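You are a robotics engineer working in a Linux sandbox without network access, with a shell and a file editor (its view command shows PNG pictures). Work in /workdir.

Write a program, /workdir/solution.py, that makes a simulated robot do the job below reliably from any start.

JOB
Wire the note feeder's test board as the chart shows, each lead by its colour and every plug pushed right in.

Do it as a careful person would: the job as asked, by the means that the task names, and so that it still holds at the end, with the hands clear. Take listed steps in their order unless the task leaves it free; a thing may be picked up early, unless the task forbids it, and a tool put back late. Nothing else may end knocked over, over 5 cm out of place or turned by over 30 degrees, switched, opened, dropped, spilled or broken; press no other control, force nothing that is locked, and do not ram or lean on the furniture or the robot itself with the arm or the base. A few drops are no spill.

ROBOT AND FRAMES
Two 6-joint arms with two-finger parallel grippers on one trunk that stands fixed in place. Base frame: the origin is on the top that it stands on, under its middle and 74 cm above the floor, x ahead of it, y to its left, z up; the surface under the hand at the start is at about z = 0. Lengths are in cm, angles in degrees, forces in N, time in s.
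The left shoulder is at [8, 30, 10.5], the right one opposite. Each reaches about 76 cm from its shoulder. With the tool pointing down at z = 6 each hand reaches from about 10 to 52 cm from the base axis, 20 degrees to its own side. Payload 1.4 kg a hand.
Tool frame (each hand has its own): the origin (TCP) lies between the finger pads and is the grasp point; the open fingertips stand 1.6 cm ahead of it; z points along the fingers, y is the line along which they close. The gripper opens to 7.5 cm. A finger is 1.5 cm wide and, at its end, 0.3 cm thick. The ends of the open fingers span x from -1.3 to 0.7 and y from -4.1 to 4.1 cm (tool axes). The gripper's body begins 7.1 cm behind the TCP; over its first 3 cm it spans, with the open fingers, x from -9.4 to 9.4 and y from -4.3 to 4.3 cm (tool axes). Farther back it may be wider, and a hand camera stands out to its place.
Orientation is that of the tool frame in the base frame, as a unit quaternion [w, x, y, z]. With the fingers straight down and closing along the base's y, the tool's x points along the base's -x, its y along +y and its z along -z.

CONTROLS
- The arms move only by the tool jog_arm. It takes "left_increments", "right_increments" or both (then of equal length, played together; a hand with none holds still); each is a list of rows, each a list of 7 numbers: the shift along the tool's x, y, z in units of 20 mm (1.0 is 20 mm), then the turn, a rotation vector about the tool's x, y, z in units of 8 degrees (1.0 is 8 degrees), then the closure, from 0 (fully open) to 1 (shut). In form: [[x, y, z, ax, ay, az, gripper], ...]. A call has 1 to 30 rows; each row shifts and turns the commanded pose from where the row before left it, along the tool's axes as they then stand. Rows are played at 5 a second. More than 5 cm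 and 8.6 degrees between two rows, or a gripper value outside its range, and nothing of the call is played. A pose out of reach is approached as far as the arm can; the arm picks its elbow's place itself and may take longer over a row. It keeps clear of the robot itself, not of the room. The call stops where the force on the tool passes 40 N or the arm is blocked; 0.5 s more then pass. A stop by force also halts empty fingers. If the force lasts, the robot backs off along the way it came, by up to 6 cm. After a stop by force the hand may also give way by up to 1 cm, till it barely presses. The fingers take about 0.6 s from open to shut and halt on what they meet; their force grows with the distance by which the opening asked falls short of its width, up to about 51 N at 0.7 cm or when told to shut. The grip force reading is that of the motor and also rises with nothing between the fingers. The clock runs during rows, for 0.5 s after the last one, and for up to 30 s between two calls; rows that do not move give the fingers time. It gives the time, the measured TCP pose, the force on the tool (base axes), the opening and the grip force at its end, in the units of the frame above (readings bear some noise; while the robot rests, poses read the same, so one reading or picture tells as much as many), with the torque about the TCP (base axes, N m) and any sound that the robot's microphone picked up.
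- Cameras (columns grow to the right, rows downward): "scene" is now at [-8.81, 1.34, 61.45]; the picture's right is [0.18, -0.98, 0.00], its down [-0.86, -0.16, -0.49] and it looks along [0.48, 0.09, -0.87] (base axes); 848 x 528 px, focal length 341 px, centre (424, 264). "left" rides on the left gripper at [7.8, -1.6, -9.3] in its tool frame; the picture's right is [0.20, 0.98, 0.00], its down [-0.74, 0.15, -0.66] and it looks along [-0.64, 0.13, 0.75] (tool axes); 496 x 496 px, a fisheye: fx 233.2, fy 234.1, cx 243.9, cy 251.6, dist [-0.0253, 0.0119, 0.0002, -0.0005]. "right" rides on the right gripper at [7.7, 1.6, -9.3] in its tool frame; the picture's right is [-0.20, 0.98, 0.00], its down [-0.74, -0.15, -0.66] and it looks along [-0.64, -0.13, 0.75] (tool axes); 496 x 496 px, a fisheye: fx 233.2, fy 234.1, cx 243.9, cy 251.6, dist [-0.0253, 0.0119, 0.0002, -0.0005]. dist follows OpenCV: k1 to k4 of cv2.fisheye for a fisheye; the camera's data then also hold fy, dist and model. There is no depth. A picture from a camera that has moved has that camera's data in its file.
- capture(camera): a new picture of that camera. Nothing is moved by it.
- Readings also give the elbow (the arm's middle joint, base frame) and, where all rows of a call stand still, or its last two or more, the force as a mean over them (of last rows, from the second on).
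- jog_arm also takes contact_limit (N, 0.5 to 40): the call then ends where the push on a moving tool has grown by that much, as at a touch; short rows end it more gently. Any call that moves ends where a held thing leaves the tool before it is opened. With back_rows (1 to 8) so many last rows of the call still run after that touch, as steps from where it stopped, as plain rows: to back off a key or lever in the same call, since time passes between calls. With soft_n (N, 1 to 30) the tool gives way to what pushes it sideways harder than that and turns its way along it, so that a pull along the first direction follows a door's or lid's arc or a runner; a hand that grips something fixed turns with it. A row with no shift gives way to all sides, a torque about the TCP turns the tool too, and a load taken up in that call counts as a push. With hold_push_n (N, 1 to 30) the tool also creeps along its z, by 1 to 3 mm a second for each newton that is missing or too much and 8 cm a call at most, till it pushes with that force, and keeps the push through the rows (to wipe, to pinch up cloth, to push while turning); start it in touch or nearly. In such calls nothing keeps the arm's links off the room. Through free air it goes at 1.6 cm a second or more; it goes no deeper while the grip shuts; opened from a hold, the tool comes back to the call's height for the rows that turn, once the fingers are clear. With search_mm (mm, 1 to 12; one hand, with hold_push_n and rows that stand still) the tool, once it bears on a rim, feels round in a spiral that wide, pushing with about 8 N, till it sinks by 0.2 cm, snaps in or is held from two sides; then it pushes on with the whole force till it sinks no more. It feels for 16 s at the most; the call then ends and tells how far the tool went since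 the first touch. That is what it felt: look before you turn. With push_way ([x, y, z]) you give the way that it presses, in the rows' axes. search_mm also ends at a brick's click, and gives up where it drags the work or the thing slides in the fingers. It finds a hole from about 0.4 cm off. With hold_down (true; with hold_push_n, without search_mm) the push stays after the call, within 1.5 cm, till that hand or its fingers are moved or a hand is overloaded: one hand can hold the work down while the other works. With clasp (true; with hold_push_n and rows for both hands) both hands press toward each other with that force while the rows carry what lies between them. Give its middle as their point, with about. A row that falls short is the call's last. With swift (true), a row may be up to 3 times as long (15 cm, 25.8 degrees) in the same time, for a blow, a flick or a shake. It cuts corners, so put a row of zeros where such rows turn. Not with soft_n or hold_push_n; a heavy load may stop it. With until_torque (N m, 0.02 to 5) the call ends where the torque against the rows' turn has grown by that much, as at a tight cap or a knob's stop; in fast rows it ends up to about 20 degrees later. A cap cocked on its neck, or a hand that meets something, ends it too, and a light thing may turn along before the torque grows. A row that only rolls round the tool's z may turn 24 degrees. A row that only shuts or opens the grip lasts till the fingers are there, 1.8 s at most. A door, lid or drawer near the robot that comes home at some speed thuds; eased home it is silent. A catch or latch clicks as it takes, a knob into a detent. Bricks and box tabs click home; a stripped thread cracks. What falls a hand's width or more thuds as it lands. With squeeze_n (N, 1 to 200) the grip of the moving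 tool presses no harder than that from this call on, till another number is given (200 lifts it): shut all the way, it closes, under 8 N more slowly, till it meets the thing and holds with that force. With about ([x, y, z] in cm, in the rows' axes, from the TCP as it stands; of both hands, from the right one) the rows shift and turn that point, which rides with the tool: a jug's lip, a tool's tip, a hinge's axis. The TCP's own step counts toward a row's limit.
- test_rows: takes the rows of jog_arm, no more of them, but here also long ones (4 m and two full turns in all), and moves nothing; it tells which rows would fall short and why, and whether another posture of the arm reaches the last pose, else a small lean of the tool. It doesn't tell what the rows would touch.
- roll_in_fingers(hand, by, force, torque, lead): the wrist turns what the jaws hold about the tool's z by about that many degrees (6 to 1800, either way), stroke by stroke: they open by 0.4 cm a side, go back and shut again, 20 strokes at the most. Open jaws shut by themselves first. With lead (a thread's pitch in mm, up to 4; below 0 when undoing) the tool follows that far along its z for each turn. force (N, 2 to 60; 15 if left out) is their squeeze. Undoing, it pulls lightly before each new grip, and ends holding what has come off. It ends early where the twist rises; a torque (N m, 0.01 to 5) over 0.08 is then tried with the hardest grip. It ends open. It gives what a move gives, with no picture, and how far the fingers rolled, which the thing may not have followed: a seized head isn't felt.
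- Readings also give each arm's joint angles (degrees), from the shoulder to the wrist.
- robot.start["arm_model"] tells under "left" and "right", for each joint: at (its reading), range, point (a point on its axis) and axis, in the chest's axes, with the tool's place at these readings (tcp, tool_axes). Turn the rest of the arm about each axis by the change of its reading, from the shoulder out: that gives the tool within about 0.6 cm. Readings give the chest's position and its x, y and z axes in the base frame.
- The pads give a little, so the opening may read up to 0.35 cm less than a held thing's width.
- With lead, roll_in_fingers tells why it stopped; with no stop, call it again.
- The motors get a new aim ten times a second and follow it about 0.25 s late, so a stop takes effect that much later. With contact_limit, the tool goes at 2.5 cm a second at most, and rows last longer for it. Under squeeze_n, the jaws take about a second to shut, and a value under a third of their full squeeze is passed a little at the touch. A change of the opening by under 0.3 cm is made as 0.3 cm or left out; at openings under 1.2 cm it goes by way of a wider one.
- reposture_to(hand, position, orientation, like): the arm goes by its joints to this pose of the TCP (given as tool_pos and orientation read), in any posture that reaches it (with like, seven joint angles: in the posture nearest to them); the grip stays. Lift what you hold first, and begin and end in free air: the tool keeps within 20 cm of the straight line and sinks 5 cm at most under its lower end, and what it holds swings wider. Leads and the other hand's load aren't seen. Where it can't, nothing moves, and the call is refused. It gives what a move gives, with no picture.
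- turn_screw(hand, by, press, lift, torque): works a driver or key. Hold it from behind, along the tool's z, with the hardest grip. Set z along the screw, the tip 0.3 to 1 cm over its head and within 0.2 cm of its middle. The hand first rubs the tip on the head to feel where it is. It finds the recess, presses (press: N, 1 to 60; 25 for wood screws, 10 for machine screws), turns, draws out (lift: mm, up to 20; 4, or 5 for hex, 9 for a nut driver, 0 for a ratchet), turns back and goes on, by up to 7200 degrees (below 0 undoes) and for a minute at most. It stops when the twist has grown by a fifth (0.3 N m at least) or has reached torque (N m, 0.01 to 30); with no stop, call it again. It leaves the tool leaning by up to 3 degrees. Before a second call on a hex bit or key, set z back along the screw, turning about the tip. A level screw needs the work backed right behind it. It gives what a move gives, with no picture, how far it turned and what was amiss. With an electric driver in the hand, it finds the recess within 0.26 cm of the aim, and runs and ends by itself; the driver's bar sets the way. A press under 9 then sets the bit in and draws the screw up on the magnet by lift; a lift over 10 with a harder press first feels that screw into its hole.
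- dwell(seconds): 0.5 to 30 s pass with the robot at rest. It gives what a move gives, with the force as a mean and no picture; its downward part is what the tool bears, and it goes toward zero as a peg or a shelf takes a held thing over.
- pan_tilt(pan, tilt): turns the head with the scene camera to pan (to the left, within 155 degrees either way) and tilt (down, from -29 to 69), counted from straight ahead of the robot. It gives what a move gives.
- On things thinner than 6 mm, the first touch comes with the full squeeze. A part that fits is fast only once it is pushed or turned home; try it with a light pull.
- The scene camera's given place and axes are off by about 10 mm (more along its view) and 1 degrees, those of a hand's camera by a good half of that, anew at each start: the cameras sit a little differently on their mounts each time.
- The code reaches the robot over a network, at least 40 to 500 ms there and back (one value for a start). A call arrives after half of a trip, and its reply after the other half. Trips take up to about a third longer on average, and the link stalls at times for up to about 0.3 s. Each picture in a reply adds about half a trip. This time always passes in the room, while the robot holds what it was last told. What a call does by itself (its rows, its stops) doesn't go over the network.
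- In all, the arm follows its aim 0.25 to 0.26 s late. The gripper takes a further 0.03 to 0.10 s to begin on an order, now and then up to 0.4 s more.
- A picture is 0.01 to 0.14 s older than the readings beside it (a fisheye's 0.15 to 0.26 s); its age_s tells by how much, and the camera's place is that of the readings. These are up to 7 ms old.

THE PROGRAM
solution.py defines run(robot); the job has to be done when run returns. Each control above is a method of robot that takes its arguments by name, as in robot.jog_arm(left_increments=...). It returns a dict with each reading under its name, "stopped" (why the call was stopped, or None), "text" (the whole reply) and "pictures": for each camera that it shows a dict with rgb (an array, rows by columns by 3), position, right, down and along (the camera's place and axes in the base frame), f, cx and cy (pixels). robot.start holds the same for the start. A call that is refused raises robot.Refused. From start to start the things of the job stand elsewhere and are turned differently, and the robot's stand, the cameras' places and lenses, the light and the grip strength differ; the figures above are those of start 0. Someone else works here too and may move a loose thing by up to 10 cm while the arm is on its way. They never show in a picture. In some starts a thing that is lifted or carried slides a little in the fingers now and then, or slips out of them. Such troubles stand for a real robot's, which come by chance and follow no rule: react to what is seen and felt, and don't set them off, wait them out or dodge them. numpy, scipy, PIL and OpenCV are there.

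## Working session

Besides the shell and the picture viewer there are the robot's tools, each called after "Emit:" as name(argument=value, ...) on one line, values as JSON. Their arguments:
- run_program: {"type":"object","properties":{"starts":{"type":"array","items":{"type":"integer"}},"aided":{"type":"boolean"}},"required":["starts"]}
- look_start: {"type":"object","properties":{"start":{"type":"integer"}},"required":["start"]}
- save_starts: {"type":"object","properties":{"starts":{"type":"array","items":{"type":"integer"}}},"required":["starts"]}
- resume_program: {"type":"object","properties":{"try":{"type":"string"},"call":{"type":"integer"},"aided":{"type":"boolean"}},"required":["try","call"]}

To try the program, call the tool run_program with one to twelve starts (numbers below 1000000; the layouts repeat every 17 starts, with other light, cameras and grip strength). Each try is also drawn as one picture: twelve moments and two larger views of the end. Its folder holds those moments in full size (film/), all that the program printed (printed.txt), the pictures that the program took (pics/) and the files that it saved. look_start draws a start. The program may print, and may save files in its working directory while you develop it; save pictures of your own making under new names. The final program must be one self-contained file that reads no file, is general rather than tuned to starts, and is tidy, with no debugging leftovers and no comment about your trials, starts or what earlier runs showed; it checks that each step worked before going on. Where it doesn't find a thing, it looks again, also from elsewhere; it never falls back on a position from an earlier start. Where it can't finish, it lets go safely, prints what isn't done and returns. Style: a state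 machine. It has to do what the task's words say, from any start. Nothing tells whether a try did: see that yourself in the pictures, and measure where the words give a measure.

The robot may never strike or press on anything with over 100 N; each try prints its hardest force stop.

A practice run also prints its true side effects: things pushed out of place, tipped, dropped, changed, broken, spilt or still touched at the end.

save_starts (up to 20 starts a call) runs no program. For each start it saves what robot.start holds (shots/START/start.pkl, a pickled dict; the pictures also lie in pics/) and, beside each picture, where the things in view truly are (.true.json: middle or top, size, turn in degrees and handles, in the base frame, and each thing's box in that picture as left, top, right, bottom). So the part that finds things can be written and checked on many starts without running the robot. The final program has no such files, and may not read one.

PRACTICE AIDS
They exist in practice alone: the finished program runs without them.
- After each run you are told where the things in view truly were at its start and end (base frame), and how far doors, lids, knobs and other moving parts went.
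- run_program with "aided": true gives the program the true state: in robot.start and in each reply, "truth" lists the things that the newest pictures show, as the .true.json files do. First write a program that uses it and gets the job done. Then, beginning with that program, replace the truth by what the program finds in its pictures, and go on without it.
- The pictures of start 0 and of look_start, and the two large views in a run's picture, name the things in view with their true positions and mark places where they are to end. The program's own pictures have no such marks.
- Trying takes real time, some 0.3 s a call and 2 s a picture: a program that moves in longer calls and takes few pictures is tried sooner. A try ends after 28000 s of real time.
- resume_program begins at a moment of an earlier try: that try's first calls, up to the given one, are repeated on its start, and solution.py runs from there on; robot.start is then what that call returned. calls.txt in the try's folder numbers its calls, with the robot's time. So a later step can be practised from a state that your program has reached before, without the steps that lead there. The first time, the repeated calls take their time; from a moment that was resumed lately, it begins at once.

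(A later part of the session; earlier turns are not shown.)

View /tmp/m.png

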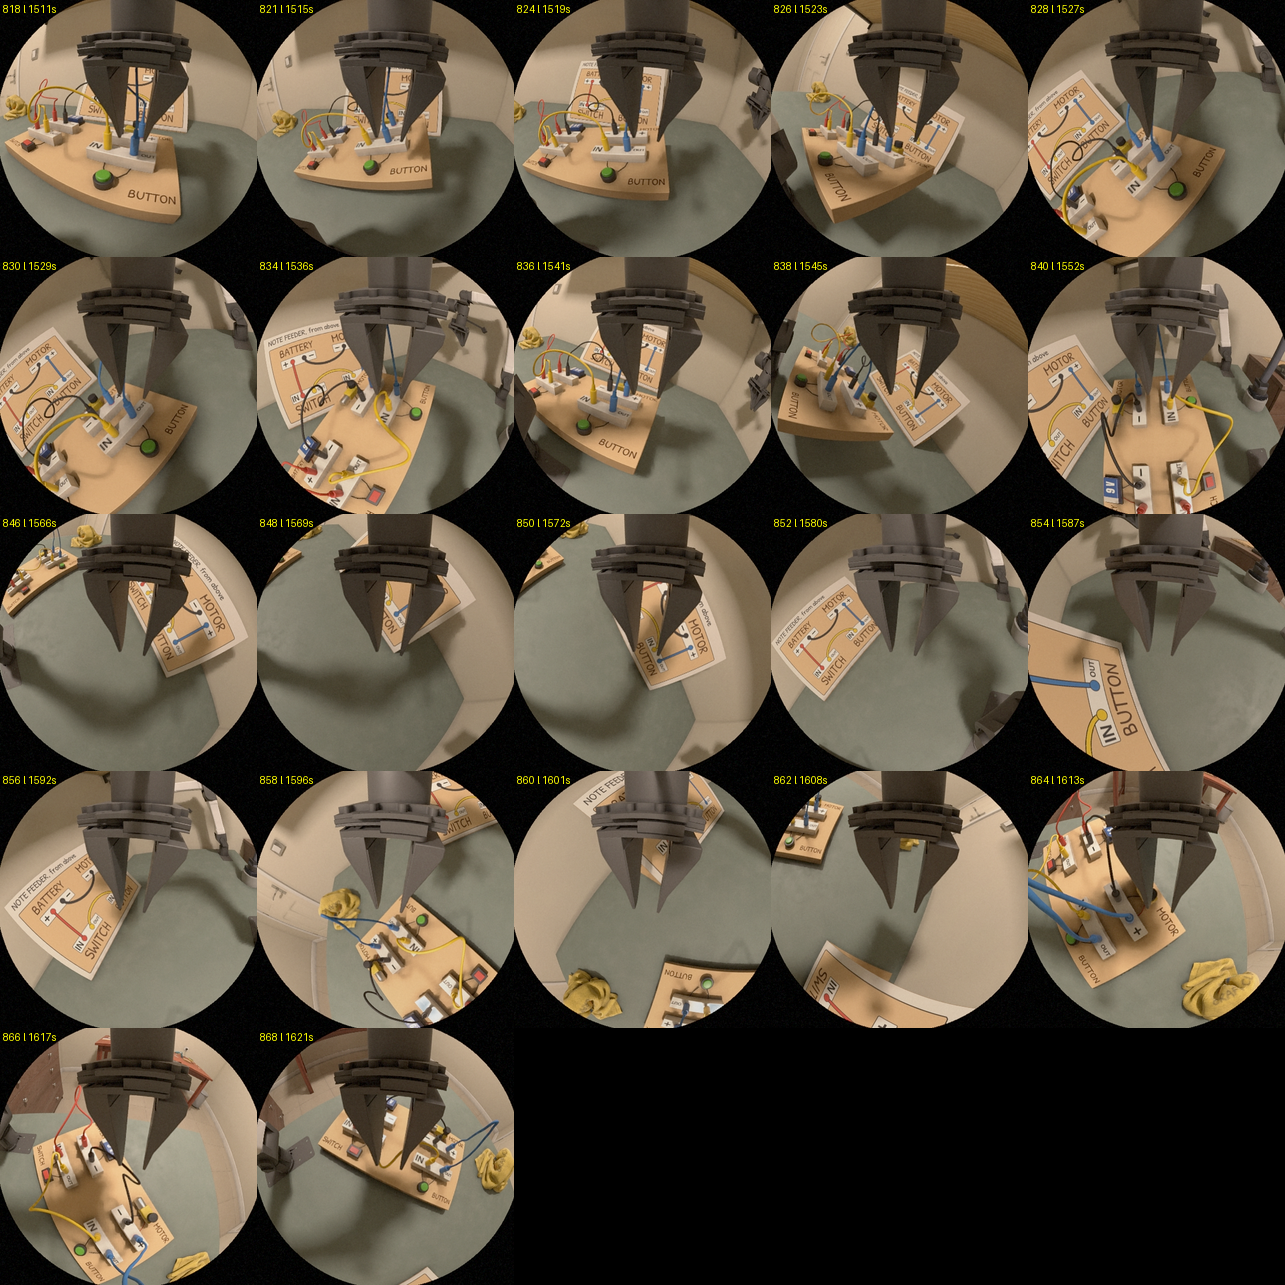

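```bash
cd /workdir; wc -l src/*.py; cat src/a_head.py src/b_arm.py
```

```text
   76 src/a_head.py
  333 src/b_arm.py
  159 src/c_view.py
  196 src/d_board.py
  190 src/e_room.py
  198 src/f_plug.py
  764 src/g_job.py
 1916 total
"""Wire the note feeder's test board as its chart shows.

The left hand picks each plug up from above.  The right hand then holds it by the pin while the
left hand takes it again from behind, and the left hand pushes it into its socket.  Both hand
cameras are first calibrated on the board's sockets.

Lengths are in cm and forces in N.  Angles are in degrees, joint vectors in radians.  World poses
are those of the base frame, with the table top at z = 0.
"""
import contextlib
import functools
import itertools
import math

import cv2
import numpy as np
from scipy import ndimage
from scipy.optimize import least_squares
from scipy.spatial import ConvexHull, cKDTree
from scipy.spatial.transform import Rotation

UP = np.array([0.0, 0.0, 1.0])
RANDOM = np.random.default_rng(0)


class Setback(Exception):
    """A step did not work; the message says what was seen or felt."""


# ---------------------------------------------------------------------------------- geometry

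def unit(v):
    v = np.asarray(v, float)
    return v / np.linalg.norm(v, axis=-1, keepdims=True)


def cosd(angle):
    return math.cos(math.radians(angle))


def sind(angle):
    return math.sin(math.radians(angle))


def heading(yaw, rise=0.0):
    """Unit vector with this compass angle and this rise over the level."""
    return np.array([cosd(yaw) * cosd(rise), sind(yaw) * cosd(rise), sind(rise)])


def yaw_of(v):
    return math.degrees(math.atan2(v[1], v[0]))


def turn(rotvec):
    return cv2.Rodrigues(np.asarray(rotvec, float))[0]


def rotvec(R):
    return Rotation.from_matrix(R).as_rotvec()


def frame(z, x):
    """Axes with this z, and x as near to the given one as can be."""
    z = unit(z)
    x = unit(x - np.dot(x, z) * z)
    return np.column_stack([x, np.cross(z, x), z])


def at_height(point, z):
    return np.array([point[0], point[1], z])


def ramp(value, low, high):
    return np.clip((value - low) / (high - low), 0.0, 1.0)


# -------------------------------------------------------------------------------------- arms

JOINTS = [0, 1, 3, 4, 5, 6]                       # the readings list one joint that never moves
JOINT_STIFFNESS = np.array([80.0, 80, 80, 10, 10, 10])          # N m per radian
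JOINT_FRICTION = np.radians([0.3, 0.5, 0.5, 0.6, 0.5, 0.5])     # how far a motor trails its command
JOINT_PLAY = np.radians([0.15, 0.04, 0.04, 0.05, 0.07, 0.06])   # how far a link trails its motor
JOINT_TOLERANCE = np.radians([0.06, 0.06, 0.08, 0.12, 0.12, 0.4])
JOINT_SAG = np.array([0, 0.6, 0.2, 0.6, 0.7, 0.2])              # degrees with the hand's weight ...
SAG_LEVER = np.array([1, 40, 40, 15, 10, 4])                    # ... this far from the joint
HAND_MASS_CENTRE = np.array([-4.0, 0, -12])
WALL = -40.0                                      # y that nothing may pass: a wall stands beside the right arm
FULL_OPENING = 7.5
FINGER_APEX = np.array([0.57, 0.0, 1.55])         # the corner of a tip that its camera sees foremost ...
APEX_INSET = 0.17                                 # ... lies this far behind the pad


@functools.lru_cache
def hand_points(opening):
    """Points of the tool frame that outline fingers, gripper body, wrist and camera."""
    y = opening / 2
    flare = min(y + 2.5, 4.3)
    lines = [[(0.6, y + 0.3, 1.6), (1, y + 0.9, -1.8), (1.3, y + 2.8, -5.5), (0.5, 4.3, -7.1), (0, 4, -19)],
             [(-0.6, y + 0.3, 1.6), (-4, y + 1.5, -2.8), (-8.3, flare, -4.5), (-9.4, 4.3, -7.1), (-8, 4, -19)],
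             [(0, y, 1.6), (-4, y, -2.8), (-8.3, min(y, 1), -4.5), (-9.4, 1, -7.1)],
             [(-4, y + 1.5, -2.8), (-4.5, 4.6, -6), (-4.5, 4.6, -19)],
             [(0.5, 1, -9), (6.4, 1, -8), (9.2, 1, -8), (9.2, 1, -10.8)],
             [(6.4, 2.8, -8), (9.2, 2.8, -8), (9.2, 2.8, -10.8)]]
    side = np.vstack([np.linspace(a, b, 2 + int(math.dist(a, b) / 1.5))
                      for line in lines for a, b in zip(line, line[1:])])
    return np.vstack([side, side * (1, -1, 1)])


def box(xs, ys, zs):
    return np.array(list(itertools.product(xs, ys, zs)), float)


def gripper_solids(opening):
    """The two fingers and the gripper's body as convex solids in the tool frame."""
    tip, waist = box((-0.55, 0.6), (0, 0.3), [1.55]), box((-3, 0.9), (0, 1.0), [-1.8])
    root = box((-6, 1.2), (0, 2.8), [-5.6])
    return [(np.vstack(part) + (0, opening / 2, 0)) * (1, side, 1) for part in ((tip, waist), (waist, root))
            for side in (1, -1)] + [box((-9.4, 1.0), (-4.6, 4.6), (-5.6, -20))]


class Chain:
    """One arm's kinematics as its motors report them."""

    def __init__(self, model, chest, chest_axes):
        axes = np.array(chest_axes).T
        self.home = np.radians(model["at"])[JOINTS]
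        self.range = np.radians(model["range"])[JOINTS]
        self.points = np.array(model["point"])[JOINTS] @ axes.T + chest
        self.axes = unit(np.array(model["axis"])[JOINTS] @ axes.T)
        self.cross = np.cross(np.eye(3), self.axes[:, None])
        self.tcp = axes @ model["tcp"] + chest
        self.tool = Rotation.from_matrix(axes @ np.array(model["tool_axes"]).T).as_matrix()

    def links(self, q):
        """Tool position and axes, joint places and axes, for one joint vector or a stack of them."""
        angles = (q - self.home)[..., None, None]
        turns = np.eye(3) + np.sin(angles) * self.cross + (1 - np.cos(angles)) * (self.cross @ self.cross)
        R, t, points, axes = np.broadcast_to(np.eye(3), (*q.shape[:-1], 3, 3)), np.zeros(3), [], []
        for i, (point, axis) in enumerate(zip(self.points, self.axes)):
            points.append(R @ point + t)
            axes.append(R @ axis)
            R = R @ turns[..., i, :, :]
            t = points[-1] - R @ point
        return R @ self.tcp + t, R @ self.tool, np.stack(points, -2), np.stack(axes, -2)

    def forward(self, q):
        return self.links(q)[:2]

    def levers(self, q, point, force):
        """Torque on each joint of a force at this point of the tool frame."""
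        p, R, points, axes = self.links(q)
        return (axes * np.cross((p + R @ point)[..., None, :] - points, force)).sum(-1)

    def inverse(self, p, R, q):
        """The joint angles near q that give this pose, or None."""
        weight = np.array([1, 1, 1, 15, 15, 15.0])
        for _ in range(30):
            here, tool, points, axes = self.links(q)
            error = weight * np.r_[p - here, cv2.Rodrigues(R @ tool.T)[0].ravel()]
            if np.linalg.norm(error) < 0.005:
                return q
            J = weight[:, None] * np.vstack([np.cross(axes, here - points).T, axes.T])
            step = J.T @ np.linalg.solve(J @ J.T + 0.3 * np.eye(6), error)
            q = q + step * min(1.0, 0.5 / np.abs(step).max())
        return None

    def margin(self, q):
        """Degrees to the nearest joint limit; a nearly straight elbow, or one near the wall, counts like a limit."""
        to_limit = np.degrees(np.minimum(q - self.range[:, 0], self.range[:, 1] - q).min(-1))
        to_straight = (np.maximum(np.degrees(q[..., 2]) - 18, 0) / 10) ** 2
        to_wall = 4 * (self.links(q)[2][..., 2, 1] - 4 - WALL)
        return np.min([to_limit, to_straight, to_wall], 0)


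class Arm:
    """One arm: its readings, its calibration and the commands sent to it."""

    # Calibration vector: camera shift and turn, joint offsets, shift and turn of the base, sag.
    SPREAD = np.array([0.7] * 3 + [1.0] * 3 + [1.5] * 6 + [0.7, 0.7, 0.3] + [0.3] * 3 + [0.3] * 5)

    def __init__(self, robot, name):
        start = robot.start
        self.robot, self.name = robot, name
        self.chain = Chain(start["arm_model"][name], start["chest position"], start["chest axes"])
        self.base = at_height(self.chain.points[0], 0.0)
        self.errors = np.zeros(len(self.SPREAD))
        self.q = self.chain.home
        self.read(start)
        self.aim = self.reading                   # the joint vector of the commanded pose ...
        self.aim_known = True                     # ... which the robot alters when a pose is out of reach
        self.opening = FULL_OPENING
        self.load = None                          # the plug that the hand holds, in the tool frame
        p, R = self.chain.forward(self.reading)
        camera = View(start["pictures"][name])
        self.mount = R.T @ (camera.p - p), R.T @ camera.R
        self.cast = np.zeros(3)
        self.cast = View(start["pictures"][name], self).colour_cast()

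    def read(self, reply):
        w, x, y, z = reply[self.name + "_orientation"]
        coarse = np.radians(reply[self.name + "_joint angles"])[JOINTS]
        fine = self.chain.inverse(np.array(reply[self.name + "_tool_pos"]),
                                  Rotation.from_quat([x, y, z, w]).as_matrix(), coarse)
        self.track(coarse if fine is None else fine)
        self.width = reply[self.name + "_width"]
        self.force = np.array(reply[self.name + "_force"])

    def track(self, reading):
        """The links follow their motors once the play is taken up."""
        self.reading, self.q = reading, np.clip(self.q, reading - JOINT_PLAY, reading + JOINT_PLAY)

    def bends(self, q):
        """How far the joints truly stand from q: their offsets and their sag under the hand's weight."""
        sag = (JOINT_SAG + np.r_[0, self.errors[18:]]) / SAG_LEVER
        return np.radians(self.errors[6:12] + sag * self.chain.levers(q, HAND_MASS_CENTRE, -UP))

    def base_pose(self):
        R = turn(np.radians(self.errors[15:18]))
        return self.base + self.errors[12:15] - R @ self.base, R

    def pose(self, q=None):
        """Where the tool truly is at these joint readings (by default the present ones)."""
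        q = self.q if q is None else q
        p, R = self.chain.forward(q + self.bends(q))
        shift, tilt = self.base_pose()
        return p @ tilt.T + shift, tilt @ R

    def camera_pose(self, q):
        p, R = self.pose(q)
        return p + R @ (self.mount[0] + self.errors[:3]), R @ turn(np.radians(self.errors[3:6])) @ self.mount[1]

    def place(self, point):
        """A point of the tool frame in the world."""
        p, R = self.pose()
        return p + R @ point

    def outline(self, q=None, opening=None):
        """The hand's outline points in the world, for one joint vector or a stack of them."""
        p, R = self.pose(q)
        points = hand_points(self.opening if opening is None else opening)
        if self.load:
            points = np.vstack([points, self.load.tip])
        return p[..., None, :] + points @ np.swapaxes(R, -1, -2)

    def solve(self, p, R, near=None, margin=2.0):
        """Joint readings at which the tool truly has this pose, or None."""
        shift, tilt = self.base_pose()
        p, R = tilt.T @ (p - shift), tilt.T @ R
        if near is None:
            near = self.chain.home.copy()
            bearing = math.radians(yaw_of(p - 17 * R[:, 2] - self.base))
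            near[0] = bearing * self.chain.axes[0, 2]
            twist = self.chain.forward(near)[1].T @ R
            near[5] -= math.atan2(twist[1, 0] - twist[0, 1], twist[0, 0] + twist[1, 1])
        q = self.chain.inverse(p, R, near)
        if q is None:
            return None
        q = (q - self.bends(q - self.bends(q)) + math.pi) % (2 * math.pi) - math.pi
        return q if self.chain.margin(q) >= margin else None

    def posture(self, p, R, near=None):
        """Joint readings for a pose that has to be reached."""
        q = self.solve(p, R, near, margin=0.5)
        if q is None:
            raise Setback(f"the {self.name} arm cannot reach {np.round(p, 1)}")
        return q

    def aloft(self, p, R):
        """Joint readings for this high pose, with the tool swung outward no more than it must be."""
        outward = unit(at_height(p, 0) - self.base)
        for lean in np.radians(range(0, 120, 10)):
            q = self.solve(p + 5 * math.sin(lean) * outward, turn(lean * np.cross(outward, UP)) @ R, margin=3)
            if q is not None:
                return q
        raise Setback(f"the {self.name} arm cannot rise to {np.round(p, 1)}")

    def need(self, p, R):
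        """Joint readings for a pose close to the present one."""
        return self.posture(p, R, self.q)

    def give(self, q, force):
        """How far beyond q the joints must be commanded for the held pin to exert this force."""
        return self.chain.levers(q, self.load.tip, force) / 100 / JOINT_STIFFNESS

    def rows(self, path, speed):
        """jog_arm rows that take the commanded pose through these joint vectors."""
        rows, last = [], self.aim
        for goal in path:
            count = 1
            while True:
                poses = [self.chain.forward(last + (goal - last) * i / count) for i in range(count + 1)]
                steps = np.array([[*(Ra.T @ (b - a) / 2), *(np.degrees(rotvec(Ra.T @ Rb)) / 8)]
                                  for (a, Ra), (b, Rb) in zip(poses, poses[1:])])
                load = max(np.linalg.norm(steps[:, :3], axis=1).max() * 10 / speed,
                           np.linalg.norm(steps[:, 3:], axis=1).max())
                if load <= 1:
                    break
                count = int(count * load) + 1
            rows += steps.tolist()
            last = goal
        return rows

    def send(self, rows, **options):
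        """Play the rows; False if the arm was stopped or fell short."""
        closure = 1 - self.opening / FULL_OPENING
        for i in range(0, len(rows), 30):
            part = [[*map(float, row), float(closure)] for row in rows[i:i + 30]]
            reply = self.robot.jog_arm(**{self.name + "_increments": part}, **options)
            self.read(reply)
            if reply["stopped"] or any("out of reach" in key for key in reply):
                self.aim_known = bool(reply["stopped"])
                if reply["stopped"] or np.linalg.norm(self.force) < 10:
                    self.aim = self.reading
                return False
        return True

    def follow(self, path, speed=14.0, rest=1, **options):
        """Command these joint vectors in turn, at so many cm a second; False if stopped."""
        rows = self.rows(path, speed) + [[0.0] * 6] * rest
        self.aim = path[-1]
        return self.send(rows, **options)

    def lead(self, q, start):
        """The command that brings the joints from start to q against their friction."""
        return q + (JOINT_FRICTION + JOINT_PLAY) * np.clip((q - start) / math.radians(0.25), -1, 1)

    def reset_aim(self):
        """Make the present pose the commanded one, which drifts a little over many moves."""
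        p, R = self.chain.forward(self.reading)
        x, y, z, w = Rotation.from_matrix(R).as_quat().tolist()
        like = np.insert(np.degrees(self.reading), 2, 0).tolist()
        with contextlib.suppress(self.robot.Refused):
            self.read(self.robot.reposture_to(hand=self.name, position=p.tolist(), orientation=[w, x, y, z], like=like))
            self.aim, self.aim_known = self.reading, True

    def go(self, q, via=(), **options):
        """Move through free air to q; where the joints end up tells if the commanded pose has drifted."""
        if not self.aim_known:
            self.reset_aim()
        origin, start = self.q, via[-1] if len(via) else self.q
        if self.follow([*via, self.lead(q, start)], **options):
            self.aim = self.aim + 0.12 * np.clip(self.q - q, -0.015, 0.015) * (np.abs(q - start) > 0.05)
        elif np.abs(self.q - q).max() > min(0.04, 0.15 * np.abs(origin - q).max()):
            back = origin - self.q
            self.follow([self.q + back * 0.15 / max(0.15, np.abs(back).max())], speed=6.0)
            raise Setback(f"the {self.name} arm was stopped on its way")

    def slide(self, p, R, speed=6.0, rest=2):
        """Move straight to this pose."""
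        here = self.pose()[0]
        goal, via = self.need(p, R), []
        if math.dist(here, p) > 3:
            via = [self.need((here + p) / 2, self.pose((self.q + goal) / 2)[1])]
        self.go(goal, via, speed=speed, rest=rest)

    def settle(self, p, R, within=0.1):
        """Move straight to this pose and work off what friction leaves of the way."""
        self.slide(p, R)
        goal = self.need(p, R)
        for _ in range(3):
            if math.dist(self.pose()[0], p) < within:
                break
            short = goal - self.q
            onward = np.abs(self.aim - self.reading) > 0.4 * JOINT_FRICTION
            onward &= np.sign(self.aim - self.reading) == np.sign(short)
            aim = np.where(onward, self.aim + short, goal + (0.85 * JOINT_FRICTION + JOINT_PLAY) * np.sign(short))
            self.follow([np.where(np.abs(short) > JOINT_TOLERANCE, aim, self.aim)], rest=2)
            note("      settle", np.degrees(short), np.degrees(goal - self.q), self.pose()[0] - p)  #D

    def withdraw(self, distance):
        """Move the hand straight back, as far toward this distance as the arm can."""
        p, R = self.pose()
        for share in (1.0, 0.7, 0.4):
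            goal = self.solve(p - share * distance * R[:, 2], R, self.q, margin=0.5)
            if goal is not None:
                self.follow([self.lead(goal, self.q)], speed=8.0, rest=0)
                return

    def rise(self, height):
        """Go straight up to this height, if the hand is lower."""
        p, R = self.pose()
        if p[2] < height:
            self.go(self.aloft(at_height(p, height), R), speed=10.0, rest=0)

    def wait(self):
        """Come to rest and take new readings."""
        self.send([[0.0] * 6])

    def grip(self, opening):
        self.opening = opening
        self.wait()

    def let_go(self, opening=2.4, distance=4.0):
        self.grip(opening)
        self.load = None
        self.withdraw(distance)

    @property
    def holds(self):
        return self.load is not None and self.width > 0.1

    def look(self):
        return View(self.robot.capture(camera=self.name)["pictures"][self.name], self)

    def solids(self):
        p, R = self.pose()
        return [p + solid @ R.T for solid in gripper_solids(self.width)]
```

```bash
cd /workdir; sed -n 1,420p src/g_job.py
```

```text
# ----------------------------------------------------------------------------------- the job

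def top_grasp(way, lean, pitch=0.0):
    """A plug with this pitch across the tips of a leaning hand, its pin toward the camera (way 1) or not (way -1)."""
    axis = np.array([way * cosd(lean - pitch), 0, sind(lean - pitch)])
    return Plug(np.array([-0.1, 0, 0.95 + 0.5 * abs(sind(lean))]) + 0.8 * axis, axis)


def from_above(plug, way, roll, grasp, back):
    """The tool pose so far back from this grasp of a lying plug, rolled about the plug by so many degrees."""
    closing = turn(plug.axis * math.radians(roll)) @ unit(np.cross(plug.axis, way * UP))
    return holding(grasp, plug.centre, plug.axis, closing, back)


def pin_is_free(grasp):
    """Whether a hand that holds a plug like this leaves the other hand room to take the pin."""
    return grasp.axis[2] > sind(-5 if grasp.axis[0] < 0 else -17)


REAR_GRASP = Plug((0.19, 0, 1.2), (cosd(62), 0, sind(62)))
PIN_GRASP = Plug((0.42, 0, 3.28), (-sind(10), 0, -cosd(10)))
PICK_OPENING = 2.1
BODY_WIDTHS = (0.85, 1.3)                         # readings of a hand that has shut on a plug's body ...
PIN_WIDTHS = (0.1, 0.6)                           # ... and on its pin
PIN_LENGTH = PLUG_TIP - PLUG_FACE
HOME_GAPS = (0.22, 0.55)                          # a plug seen higher over its block is not home: from near, from far
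CLEAR_HEIGHT = 23.0                               # an empty hand that has risen so far is out of the cords
HANGING_HEIGHT = 53.0                             # a lead that hangs from so high passes over the arches
FIRM_PUSH = 30                                    # N
MOST_RETAKES, MOST_SETBACKS, MOST_STEPS = 2, 30, 400

# Places to search for plugs, in the board's frame.
SEARCH_PLACES = [(30, 3), (-30, 8), (42, 8), (0, 0), (28, -10), (-26, -6), (13, 0), (-13, 0), (28, 17),
                 (-40, 14), (46, -6), (0, 14), (0, -14), (-42, -2), (-26, 20), (56, 6), (42, 22)]

# Where to aim the pin in turn, from the hole's middle: away from the camera, and sideways.
PECKS = [(0, 0), (0, 0), (-0.1, 0), (0.1, 0), (-0.2, 0), (0, 0.1), (0, -0.1), (0.2, 0)]


class Job:
    """The state machine: each state is a method that returns the next one.

    survey, calibrate and plan come once.  Each plug then goes through find, pick, present, clamp,
    regrasp, approach, insert, seat and check; inspect ends the job.  rake and fetch move a plug that
    lies badly, retake takes hold of one that stands proud, and a setback leads to recover.
    """

    def __init__(self, robot):
        self.robot = robot
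        self.left, self.right = Arm(robot, "left"), Arm(robot, "right")
        self.room = None
        self.wiring = {}                          # colour: its two sockets
        self.lying = {}                           # colour: its loose plugs as last seen
        self.todo = None                          # colours, one entry for each plug still to go in
        self.retakes = dict.fromkeys(SOCKETS, 0)  # how often the plug in each socket was taken hold of again
        self.home = set()                         # sockets whose plugs have been seen right in
        self.unchecked = list(SOCKETS)            # sockets that have yet to be looked at when all is in
        self.failures = 0                         # setbacks with the plug in work
        self.again = None                         # the state to try again with the plug still in the hand
        self.colour = self.socket = None          # the plug in work and where it is to go
        self.plug = None                          # its pose in the world while it is clamped or stands
        self.trailing = None                      # where the lead's other plug lies, if that is loose too
        self.station = None                       # centre, axis and upward side of the plug at the handover
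        self.closing = None                       # the line along which the left hand closes at the socket
        self.sides_tried = []                     # the lines along which it has closed there before
        self.hole = None                          # the socket's middle as the left camera sees it

    def run(self):
        state, setbacks = self.survey, 0
        for _ in range(MOST_STEPS):
            note("STATE", state.__name__, self.colour, self.socket, "call", self.robot.n, "t", self.robot.clock)  #D
            checkpoint(self, state)  #D
            try:
                state = state()
            except (Setback, self.robot.Refused) as trouble:
                print(f"{state.__name__}: {trouble}")
                note("SETBACK", state.__name__, trouble)  #D
                state, setbacks, self.failures = self.recover, setbacks + 1, self.failures + 1
            if state is None or setbacks > MOST_SETBACKS:
                break
        self.finish()

    # ---- things that many states do

    def other(self, arm):
        return self.right if arm is self.left else self.left

    def park(self, arm, withdraw=False):
        """Take the hand out of the way, unless it is there; with withdraw it first opens and draws back."""
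        q = arm.chain.home + (0, -0.3, 0.15, 0, 0, 0)
        q[0] = math.radians(55 if arm is self.left else 0) * arm.chain.axes[0, 2]
        if self.room is None:
            arm.go(q)
        elif np.abs(arm.q - q).max() > 0.1:
            if withdraw:
                arm.let_go()
            self.room.travel(arm, q, speed=20.0, rest=0)

    def keeper(self):
        """The hand that holds the plug, if one does."""
        return next((arm for arm in (self.left, self.right) if arm.holds), None)

    def chance(self):
        """A random cost that grows with the setbacks, so that a step is not tried the same way for ever."""
        return RANDOM.uniform(0, self.failures)

    def sight(self, arm, plug, screens=()):
        """What is known of the plug after another look with this hand's camera."""
        seen = observe(arm.look(), self.colour, plug, screens)
        if seen is None:
            raise Setback(f"the {arm.name} camera does not show the {self.colour} plug where it was")
        note("    belief", arm.name, seen.centre, seen.axis, "truth", true_plug(self, seen))  #D
        return seen

    def take_body(self, arm, plug):
        """Shut the hand on the body of this plug."""
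        opening = arm.opening
        arm.grip(0.0)
        width = arm.width
        if not BODY_WIDTHS[0] < width < BODY_WIDTHS[1]:
            arm.grip(opening)
            raise Setback(f"the {arm.name} hand shut to {width:.1f} cm, not on a plug's body")
        arm.load = plug.into(*arm.pose()).loosen(0.12, 4).loosen(0.5, 10, np.array([0.0, 1, 0]))
        arm.load.between_pads()

    def check_load(self, arm):
        """See that the plug is still in the fingers, and how it sits; gives the picture."""
        arm.wait()
        if not BODY_WIDTHS[0] < arm.width < BODY_WIDTHS[1]:
            raise Setback(f"the {self.colour} plug is no longer in the {arm.name} hand")
        view = arm.look()
        slips = (0.1, 3), (0.5, 15 if arm.load.axis[2] > 0.7 else 3)
        beliefs = [arm.load.copy().loosen(*slip).between_pads() for slip in slips]
        near, wide = (observe(view, self.colour, belief.out_of(*arm.pose())) for belief in beliefs)
        seen = wide if near is None or wide and wide.quality > max(1.5 * near.quality, 0.14) else near
        if seen is None:
            raise Setback(f"the {self.colour} plug is not seen in the {arm.name} hand")
        arm.load = seen.into(*arm.pose())
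        note("    load", arm.load.centre, yaw_of(arm.load.axis[[0, 2]]), arm.load.axis[1], "width", arm.width, "quality", near and near.quality, wide and wide.quality)  #D
        return view

    def crowding(self, place, reach):
        """How far the other loose leads come within reach of this place."""
        points = [plug.at(along) for colour in set(self.todo) - {self.colour}
                  for plug in self.lying.get(colour, []) for along in (1.5, 0, -1.5, -5, -9, -13)]
        return max([0.0] + [reach - math.dist(place, point) for point in points])

    # ---- getting to know the place

    def survey(self):
        """Read the chart and find the board with the head's camera."""
        for arm in (self.left, self.right):
            arm.opening = 4.0
            self.park(arm)
        for pan, tilt in ((25, 50), (15, 55), (35, 45), (0, 50), (25, 62), (-25, 50)):
            self.robot.pan_tilt(pan=pan, tilt=tilt)
            view = View(self.robot.capture(camera="scene")["pictures"]["scene"])
            chart = read_chart(view)
            board, score = locate_board(view, np.array([32.0, 15, 0]), 45, range(-180, 0, 3))
            if chart and score > 0.45:
                self.wiring, foot = chart
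                self.room = Room(board, foot, (self.left, self.right))
                return self.calibrate
        raise Setback("the chart and the board are not both in view")

    def calibrate(self):
        """Look at the sockets from many postures with each hand, and fit the arms' errors to them."""
        room = self.room
        for arm, u, count in ((self.left, 0, 14), (self.right, 6, 12)):
            self.park(self.other(arm))
            arm.errors = np.zeros_like(arm.errors)
            postures, _ = room.viewpoints(arm, room.board.point(u, 0, BLOCK_TOP), 17, 33)
            if len(postures) < count:
                raise Setback(f"the {arm.name} hand has no view of the board")
            chosen = [postures[0]]
            while len(chosen) < count:
                apart = np.linalg.norm((postures[:, None] - chosen) * (2, 1, 1, 1, 1.5, 0.7), axis=2).min(1)
                chosen.append(postures[apart.argmax()])
            views = []
            while chosen:
                room.travel(arm, chosen.pop(np.abs(chosen - arm.q).max(1).argmin()), rest=3)
                views.append(arm.look())
            seen_before = room.board.centre
            room.board = fit_arm(arm, views, room.board, arm is self.left)
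            room.chart.centre += room.board.centre - seen_before
        return self.plan

    def look_over(self, place):
        """Look down on this place from a new viewpoint, with a hand that can; gives the loose plugs by colour."""
        room = self.room
        for steepness, arm in itertools.product((0.9, 0.7), (self.left, self.right)):
            postures, sights = room.viewpoints(arm, place, 19, 29 if room.board.beyond(place) > 0 else 36)
            good = np.linalg.norm(arm.camera_pose(postures)[0] - arm.camera_pose(arm.q)[0], axis=1) > 6
            if (good & (sights[:, 2] < -steepness)).any():
                break
        else:
            return {}
        self.park(self.other(arm))
        over_edge = np.maximum(0, sights @ (place - room.board.centre) / 20 + 0.15)
        costs = np.abs(postures - arm.q).max(1) / 15 + sights[:, 2] + 0.3 * over_edge - good
        room.travel(arm, postures[costs.argmin()], rest=3)
        view, found = arm.look(), {}
        room.follow_board(view)
        for colour in set(self.todo or self.wiring):
            plugs = [plug.loosen(1.0, 0, unit(plug.centre - view.p)) for plug in spot_plugs(view, colour, room)]
            if plugs:
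                found[colour] = plugs
        note("  look_over", arm.name, place, view.tag, {c: [(p.centre.round(1).tolist(), round(float(p.quality), 2)) for p in found[c]] for c in found})  #D
        return found

    def plan(self):
        """See where the leads lie, and order the work: the inner sockets from the back, then the outer ones."""
        for u, v in SEARCH_PLACES:
            if len(self.lying) < len(self.wiring):
                self.lying = self.look_over(self.room.board.point(u, v)) | self.lying
        ends = {colour: min(SOCKETS[name] for name in names) for colour, names in self.wiring.items()}
        self.todo = sorted(2 * list(ends), key=lambda colour: (abs(ends[colour][0]), -ends[colour][1], ends[colour]))
        restrict(self)  #D
        note("  plan", self.todo)  #D
        return self.find

    # ---- picking a plug up

    def find(self):
        """Look for the next plug, first where it was last; one that keeps failing is left till later."""
        if not self.todo:
            return self.inspect
        if self.failures > 5:
            self.todo, self.failures = sorted(self.todo, key=self.todo[0].__eq__), 0
        self.colour = self.todo[0]
        anchor = self.room.leash = self.room.anchor(self.colour)
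        places = [self.room.board.point(u, v) for u, v in SEARCH_PLACES]
        if self.colour in self.lying:
            last = at_height(np.mean([plug.centre for plug in self.lying[self.colour]], 0), 0)
            places = [last] + sorted(places, key=lambda place: math.dist(place, last))
        for place in places:
            if anchor is None or math.dist(place, anchor) < CORD_LENGTH + 8:
                if self.confirm(self.look_over(place).get(self.colour)):
                    return self.pick
        raise Setback(f"no loose {self.colour} plug is to be seen")

    def confirm(self, plugs):
        """Whether some of these plugs are seen alike from another viewpoint too, which a cord in the air is not."""
        for _ in range(3):
            if not plugs:
                break
            alike = [plug for plug in plugs for old in self.lying.get(self.colour, [])
                     if math.dist(plug.centre, old.centre) < 1.6 and plug.axis @ old.axis > 0.7]
            self.lying[self.colour] = alike[:2 if self.room.leash is None else 1] or plugs
            if alike:
                return True
            plugs = self.look_over(plugs[0].centre).get(self.colour)
        return False

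    def grasps(self, arm, plug, ways=(1, -1), rolls=(0, -22, 22)):
        """The ways in which this hand can take the plug from above, as (cost, way, roll, grasp)."""
        pitch = math.degrees(math.asin(plug.axis[2]))
        for way, roll, lean in itertools.product(ways, rolls, (-30, -22, -12, 0, 8, 16, 24, 31)):
            grasp = top_grasp(way, lean, pitch)
            postures = [arm.solve(*from_above(plug, way, roll, grasp, back), margin=0.5) for back in (-0.4, 4.5)]
            if all(q is not None for q in postures):
                points, tips = arm.outline(postures[0], PICK_OPENING), hand_points(PICK_OPENING)[:, 2] > 0
                points[tips, 2] = points[tips, 2].clip(plug.at(-0.8)[2] + 0.3)
                room = self.room.clearance(points).min()
                if room > -0.4:
                    detour = arm is self.right or not pin_is_free(grasp)
                    end_on = max(0.0, unit(grasp.centre - arm.mount[0]) @ grasp.axis - 0.8)
                    awkward = abs(lean - 6 - pitch / 4) / 12 + 0.4 * way + abs(roll) / 15 + 15 * end_on
                    strained = max(0.0, 4 - arm.chain.margin(np.array(postures)).min())
                    hooked = max(0.0, 1 - self.room.headroom(arm.camera_pose(postures[0])[0]))
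                    yield awkward + (strained + hooked) / 2 + 5 * max(0.0, 0.7 - room) + 10 * detour, way, roll, grasp

    def first_socket(self):
        """The socket for the plug in work: of its lead's free ones, the left one or the back one."""
        free = [name for name in self.wiring[self.colour] if name not in self.room.seated]
        return min(free, key=lambda name: SOCKETS[name][0] - SOCKETS[name][1])

    def curls_back(self, plug):
        """Whether, with this plug seated first, the cord's own bend would draw the other one toward the board."""
        side = SOCKETS[self.first_socket()][0]
        return any(side * np.cross(plug.axis, other.centre - plug.centre)[2] > 0 for other in self.lying[self.colour])

    def pick(self):
        """Take the plug across its body; the right hand only fetches what the left cannot reach."""
        plugs = self.lying[self.colour]
        burdens = [self.crowding(plug.at(-0.8), 2.5) + 2.5 * self.curls_back(plug) for plug in plugs]
        options = [(cost + burden + self.chance(), arm, plug, *how) for arm in (self.left, self.right)
                   for plug, burden in zip(plugs, burdens) for cost, *how in self.grasps(arm, plug)]
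        cost, *best = min(options, key=lambda option: option[0], default=[math.inf])
        at_edge = -2 < self.room.board.beyond(plugs[0].centre) < 2.5
        if at_edge and self.room.leash is not None and cost > 4 - self.chance():
            return self.rake
        if not options:
            raise Setback(f"neither hand can get at the {self.colour} plug")
        arm, plug, way, roll, grasp = best
        note("  pick", arm.name, plug.centre, plug.axis, way, roll, yaw_of(grasp.axis[[0, 2]]), "cost", cost, self.curls_back(plug))  #D
        rest = [other.centre for other in plugs if other is not plug] + [plug.at(-8)]
        self.trailing = rest[0] if self.room.leash is None else None
        self.park(self.other(arm))
        for hand in (self.left, self.right):
            hand.reset_aim()
        arm.opening = PICK_OPENING
        self.room.travel(arm, arm.posture(*from_above(plug, way, roll, grasp, 4.5)), rest=3)
        for back in (1.8, 0.9):
            plug = self.room.rest_on_ground(self.sight(arm, plug.loosen(0.25, 4)))
            grasp = min(self.grasps(arm, plug, [way], [roll]), key=lambda option: option[0], default=[grasp])[-1]
            arm.settle(*from_above(plug, way, roll, grasp, back), within=0.2)
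        arm.slide(*from_above(plug, way, roll, grasp, -0.3))
        note("    down", arm.pose()[0] - from_above(plug, way, roll, grasp, 0)[0], arm.force)  #D
        self.take_body(arm, plug)
        self.again = self.present if arm is self.left else self.fetch
        arm.withdraw(4.0)
        self.check_load(arm)
        return self.again

    def rake(self):
        """Sweep a plug that lies at the board's edge out onto the table, with the shut fingers."""
        room, left, board = self.room, self.left, self.room.board
        place = board.local(self.lying[self.colour][0].centre)[:2]
        across = (np.abs(place) - BOARD_HALF).argmax()
        outward = np.sign(place[across]) * board.axes[:, across]
        edge = board.point(*place) + (0.9 - board.beyond(board.point(*place))) * outward
        stroke = [edge + out * outward + z * UP for out, z in ((0, 7.5), (0, 4.5), (0, 1.9), (2.5, 1.9), (5.5, 1.9))]
        self.park(self.right)
        left.opening = 0.0
        for lean, along in sorted(itertools.product((0.3, 0.1, -0.1), (1, -1)), key=lambda _: self.chance()):
            R = frame(-UP - lean * outward, along * np.cross(UP, outward))
            path = [left.solve(p, R) for p in stroke]
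            if all(q is not None for q in path) and room.fixed_clearance(left.outline(np.array(path))).min() > 1.5:
                room.travel(left, path[0])
                left.settle(*left.pose(path[1]))
                note("  rake", place, lean, along)  #D
                left.follow([left.lead(q, last) for last, q in zip(path[1:], path[2:])], speed=4.0)
                left.look()  #D
                left.rise(10)
                left.opening, self.failures = PICK_OPENING, self.failures + 1
                return self.find
        raise Setback(f"the {self.colour} plug cannot be swept clear of the board")

    def fetch(self):
        """Lay the held plug on a free spot of the table, where the left hand can take it well."""
        arm, room = self.keeper(), self.room
        if arm is None:
            return self.find
        load = arm.load
        height = max(FINGER_APEX[2], load.tip[2], load.rear[2]) + 0.7

        def cost(spot):
            return (self.crowding(spot, 8) + abs(math.dist(spot, self.left.base) - 36) / 3
                    + math.dist(spot, arm.pose()[0]) / 10 + self.chance())

        turns = [frame(-UP, heading(yaw)) for yaw in range(0, 360, 30)]
        for spot in sorted((room.board.point(u, v) for u in (-32, -26, 26, 32) for v in range(-10, 15, 4)), key=cost):
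            for R in sorted(turns, key=lambda R: (self.left.base - spot) @ R @ load.axis):
                low, high = (arm.solve(at_height(spot, z), R, margin=5) for z in (height, height + 7))
                if low is None or high is None:
                    continue
                if room.gap(arm, high) > 1.5 and room.cord_slack(arm, high, load) > -1:
                    room.travel(arm, high, speed=10.0)
                    arm.go(low, speed=6.0)
                    self.lying[self.colour] = [load.out_of(*arm.pose())]
                    arm.let_go()
                    return self.find
        arm.let_go()
        raise Setback("there is no free spot to lay the plug down")

    # ---- carrying

    def lifted(self, place, height, camera=None):
        """A posture with the left hand so high over this place, its camera turned as nearly that way as may be."""
        base = self.left.base
        inward, radius = yaw_of(base - place), min(math.dist(base[:2], place[:2]), 68 - height / 3)
        roll = 70 if camera is None else np.clip((yaw_of(camera) - inward + 180) % 360 - 180, -95, 95)
        return self.left.aloft(at_height(base - radius * heading(inward), height), frame(-UP, heading(inward + roll)))

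    def free_spot(self, hole):
        """A place on the table beside the board for the loose end of a lead that goes into this socket."""
        board = self.room.board
        side = np.sign(board.local(hole)[0])

        def cost(spot):
            return (self.crowding(spot, 10) + 0.5 * max(0.0, abs(math.dist(spot, self.left.base) - 35) - 5)
                    + 0.1 * abs(board.local(spot)[1] - 6))

        spots = [at_height(hole, 0) + 23 * side * heading(board.yaw + angle) for angle in range(-30, 31, 5)]
        return min(spots, key=cost)

    def lay_out(self, spot, hole, camera=None):
        """Lift the whole lead, lower its loose end on the spot, and draw it straight toward the hole."""
        left, inward = self.left, unit(at_height(hole - spot, 0))
        note("  swing", self.trailing, spot, self.room.board.local(spot))  #D
        self.room.travel(left, self.lifted(self.trailing, 25))
        left.go(self.lifted(self.trailing, HANGING_HEIGHT), rest=2)
        left.go(self.lifted(spot, HANGING_HEIGHT, camera), rest=8)
        via = [self.lifted(spot, height, camera) for height in (40, 28)]
        left.go(self.lifted(spot + 8 * inward, 20, camera), via, speed=8.0)
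        self.trailing = spot

    # ---- taking the plug again from behind

    def handover_poses(self, centre, axis, up):
        """Tool poses at the handover: left showing the pin, left from behind, right on the pin."""
        side = np.cross(up, axis)
        return (holding(self.left.load, centre, axis, -np.sign(self.left.load.axis[0]) * side),
                holding(REAR_GRASP, centre, axis, -side), holding(PIN_GRASP, centre, axis, up))

    def handover_fits(self, *station):
        """Whether both hands reach their poses at this station with degrees to spare, room, and a slack cord."""
        needs = (self.left, None, 5, 4), (self.left, REAR_GRASP, 5, 10), (self.right, None, 8, 12)
        for (p, R), (arm, grasp, back, spare) in zip(self.handover_poses(*station), needs):
            near, far = arm.solve(p, R, margin=spare), arm.solve(p - back * R[:, 2], R, margin=spare / 2)
            if near is None or far is None:
                return False
            if self.room.gap(arm, near) < 2 or self.room.cord_slack(arm, near, grasp) < 0:
                return False
        return True

    def present(self):
        """Hold the pin out to the right hand."""
        room, left = self.room, self.left
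```

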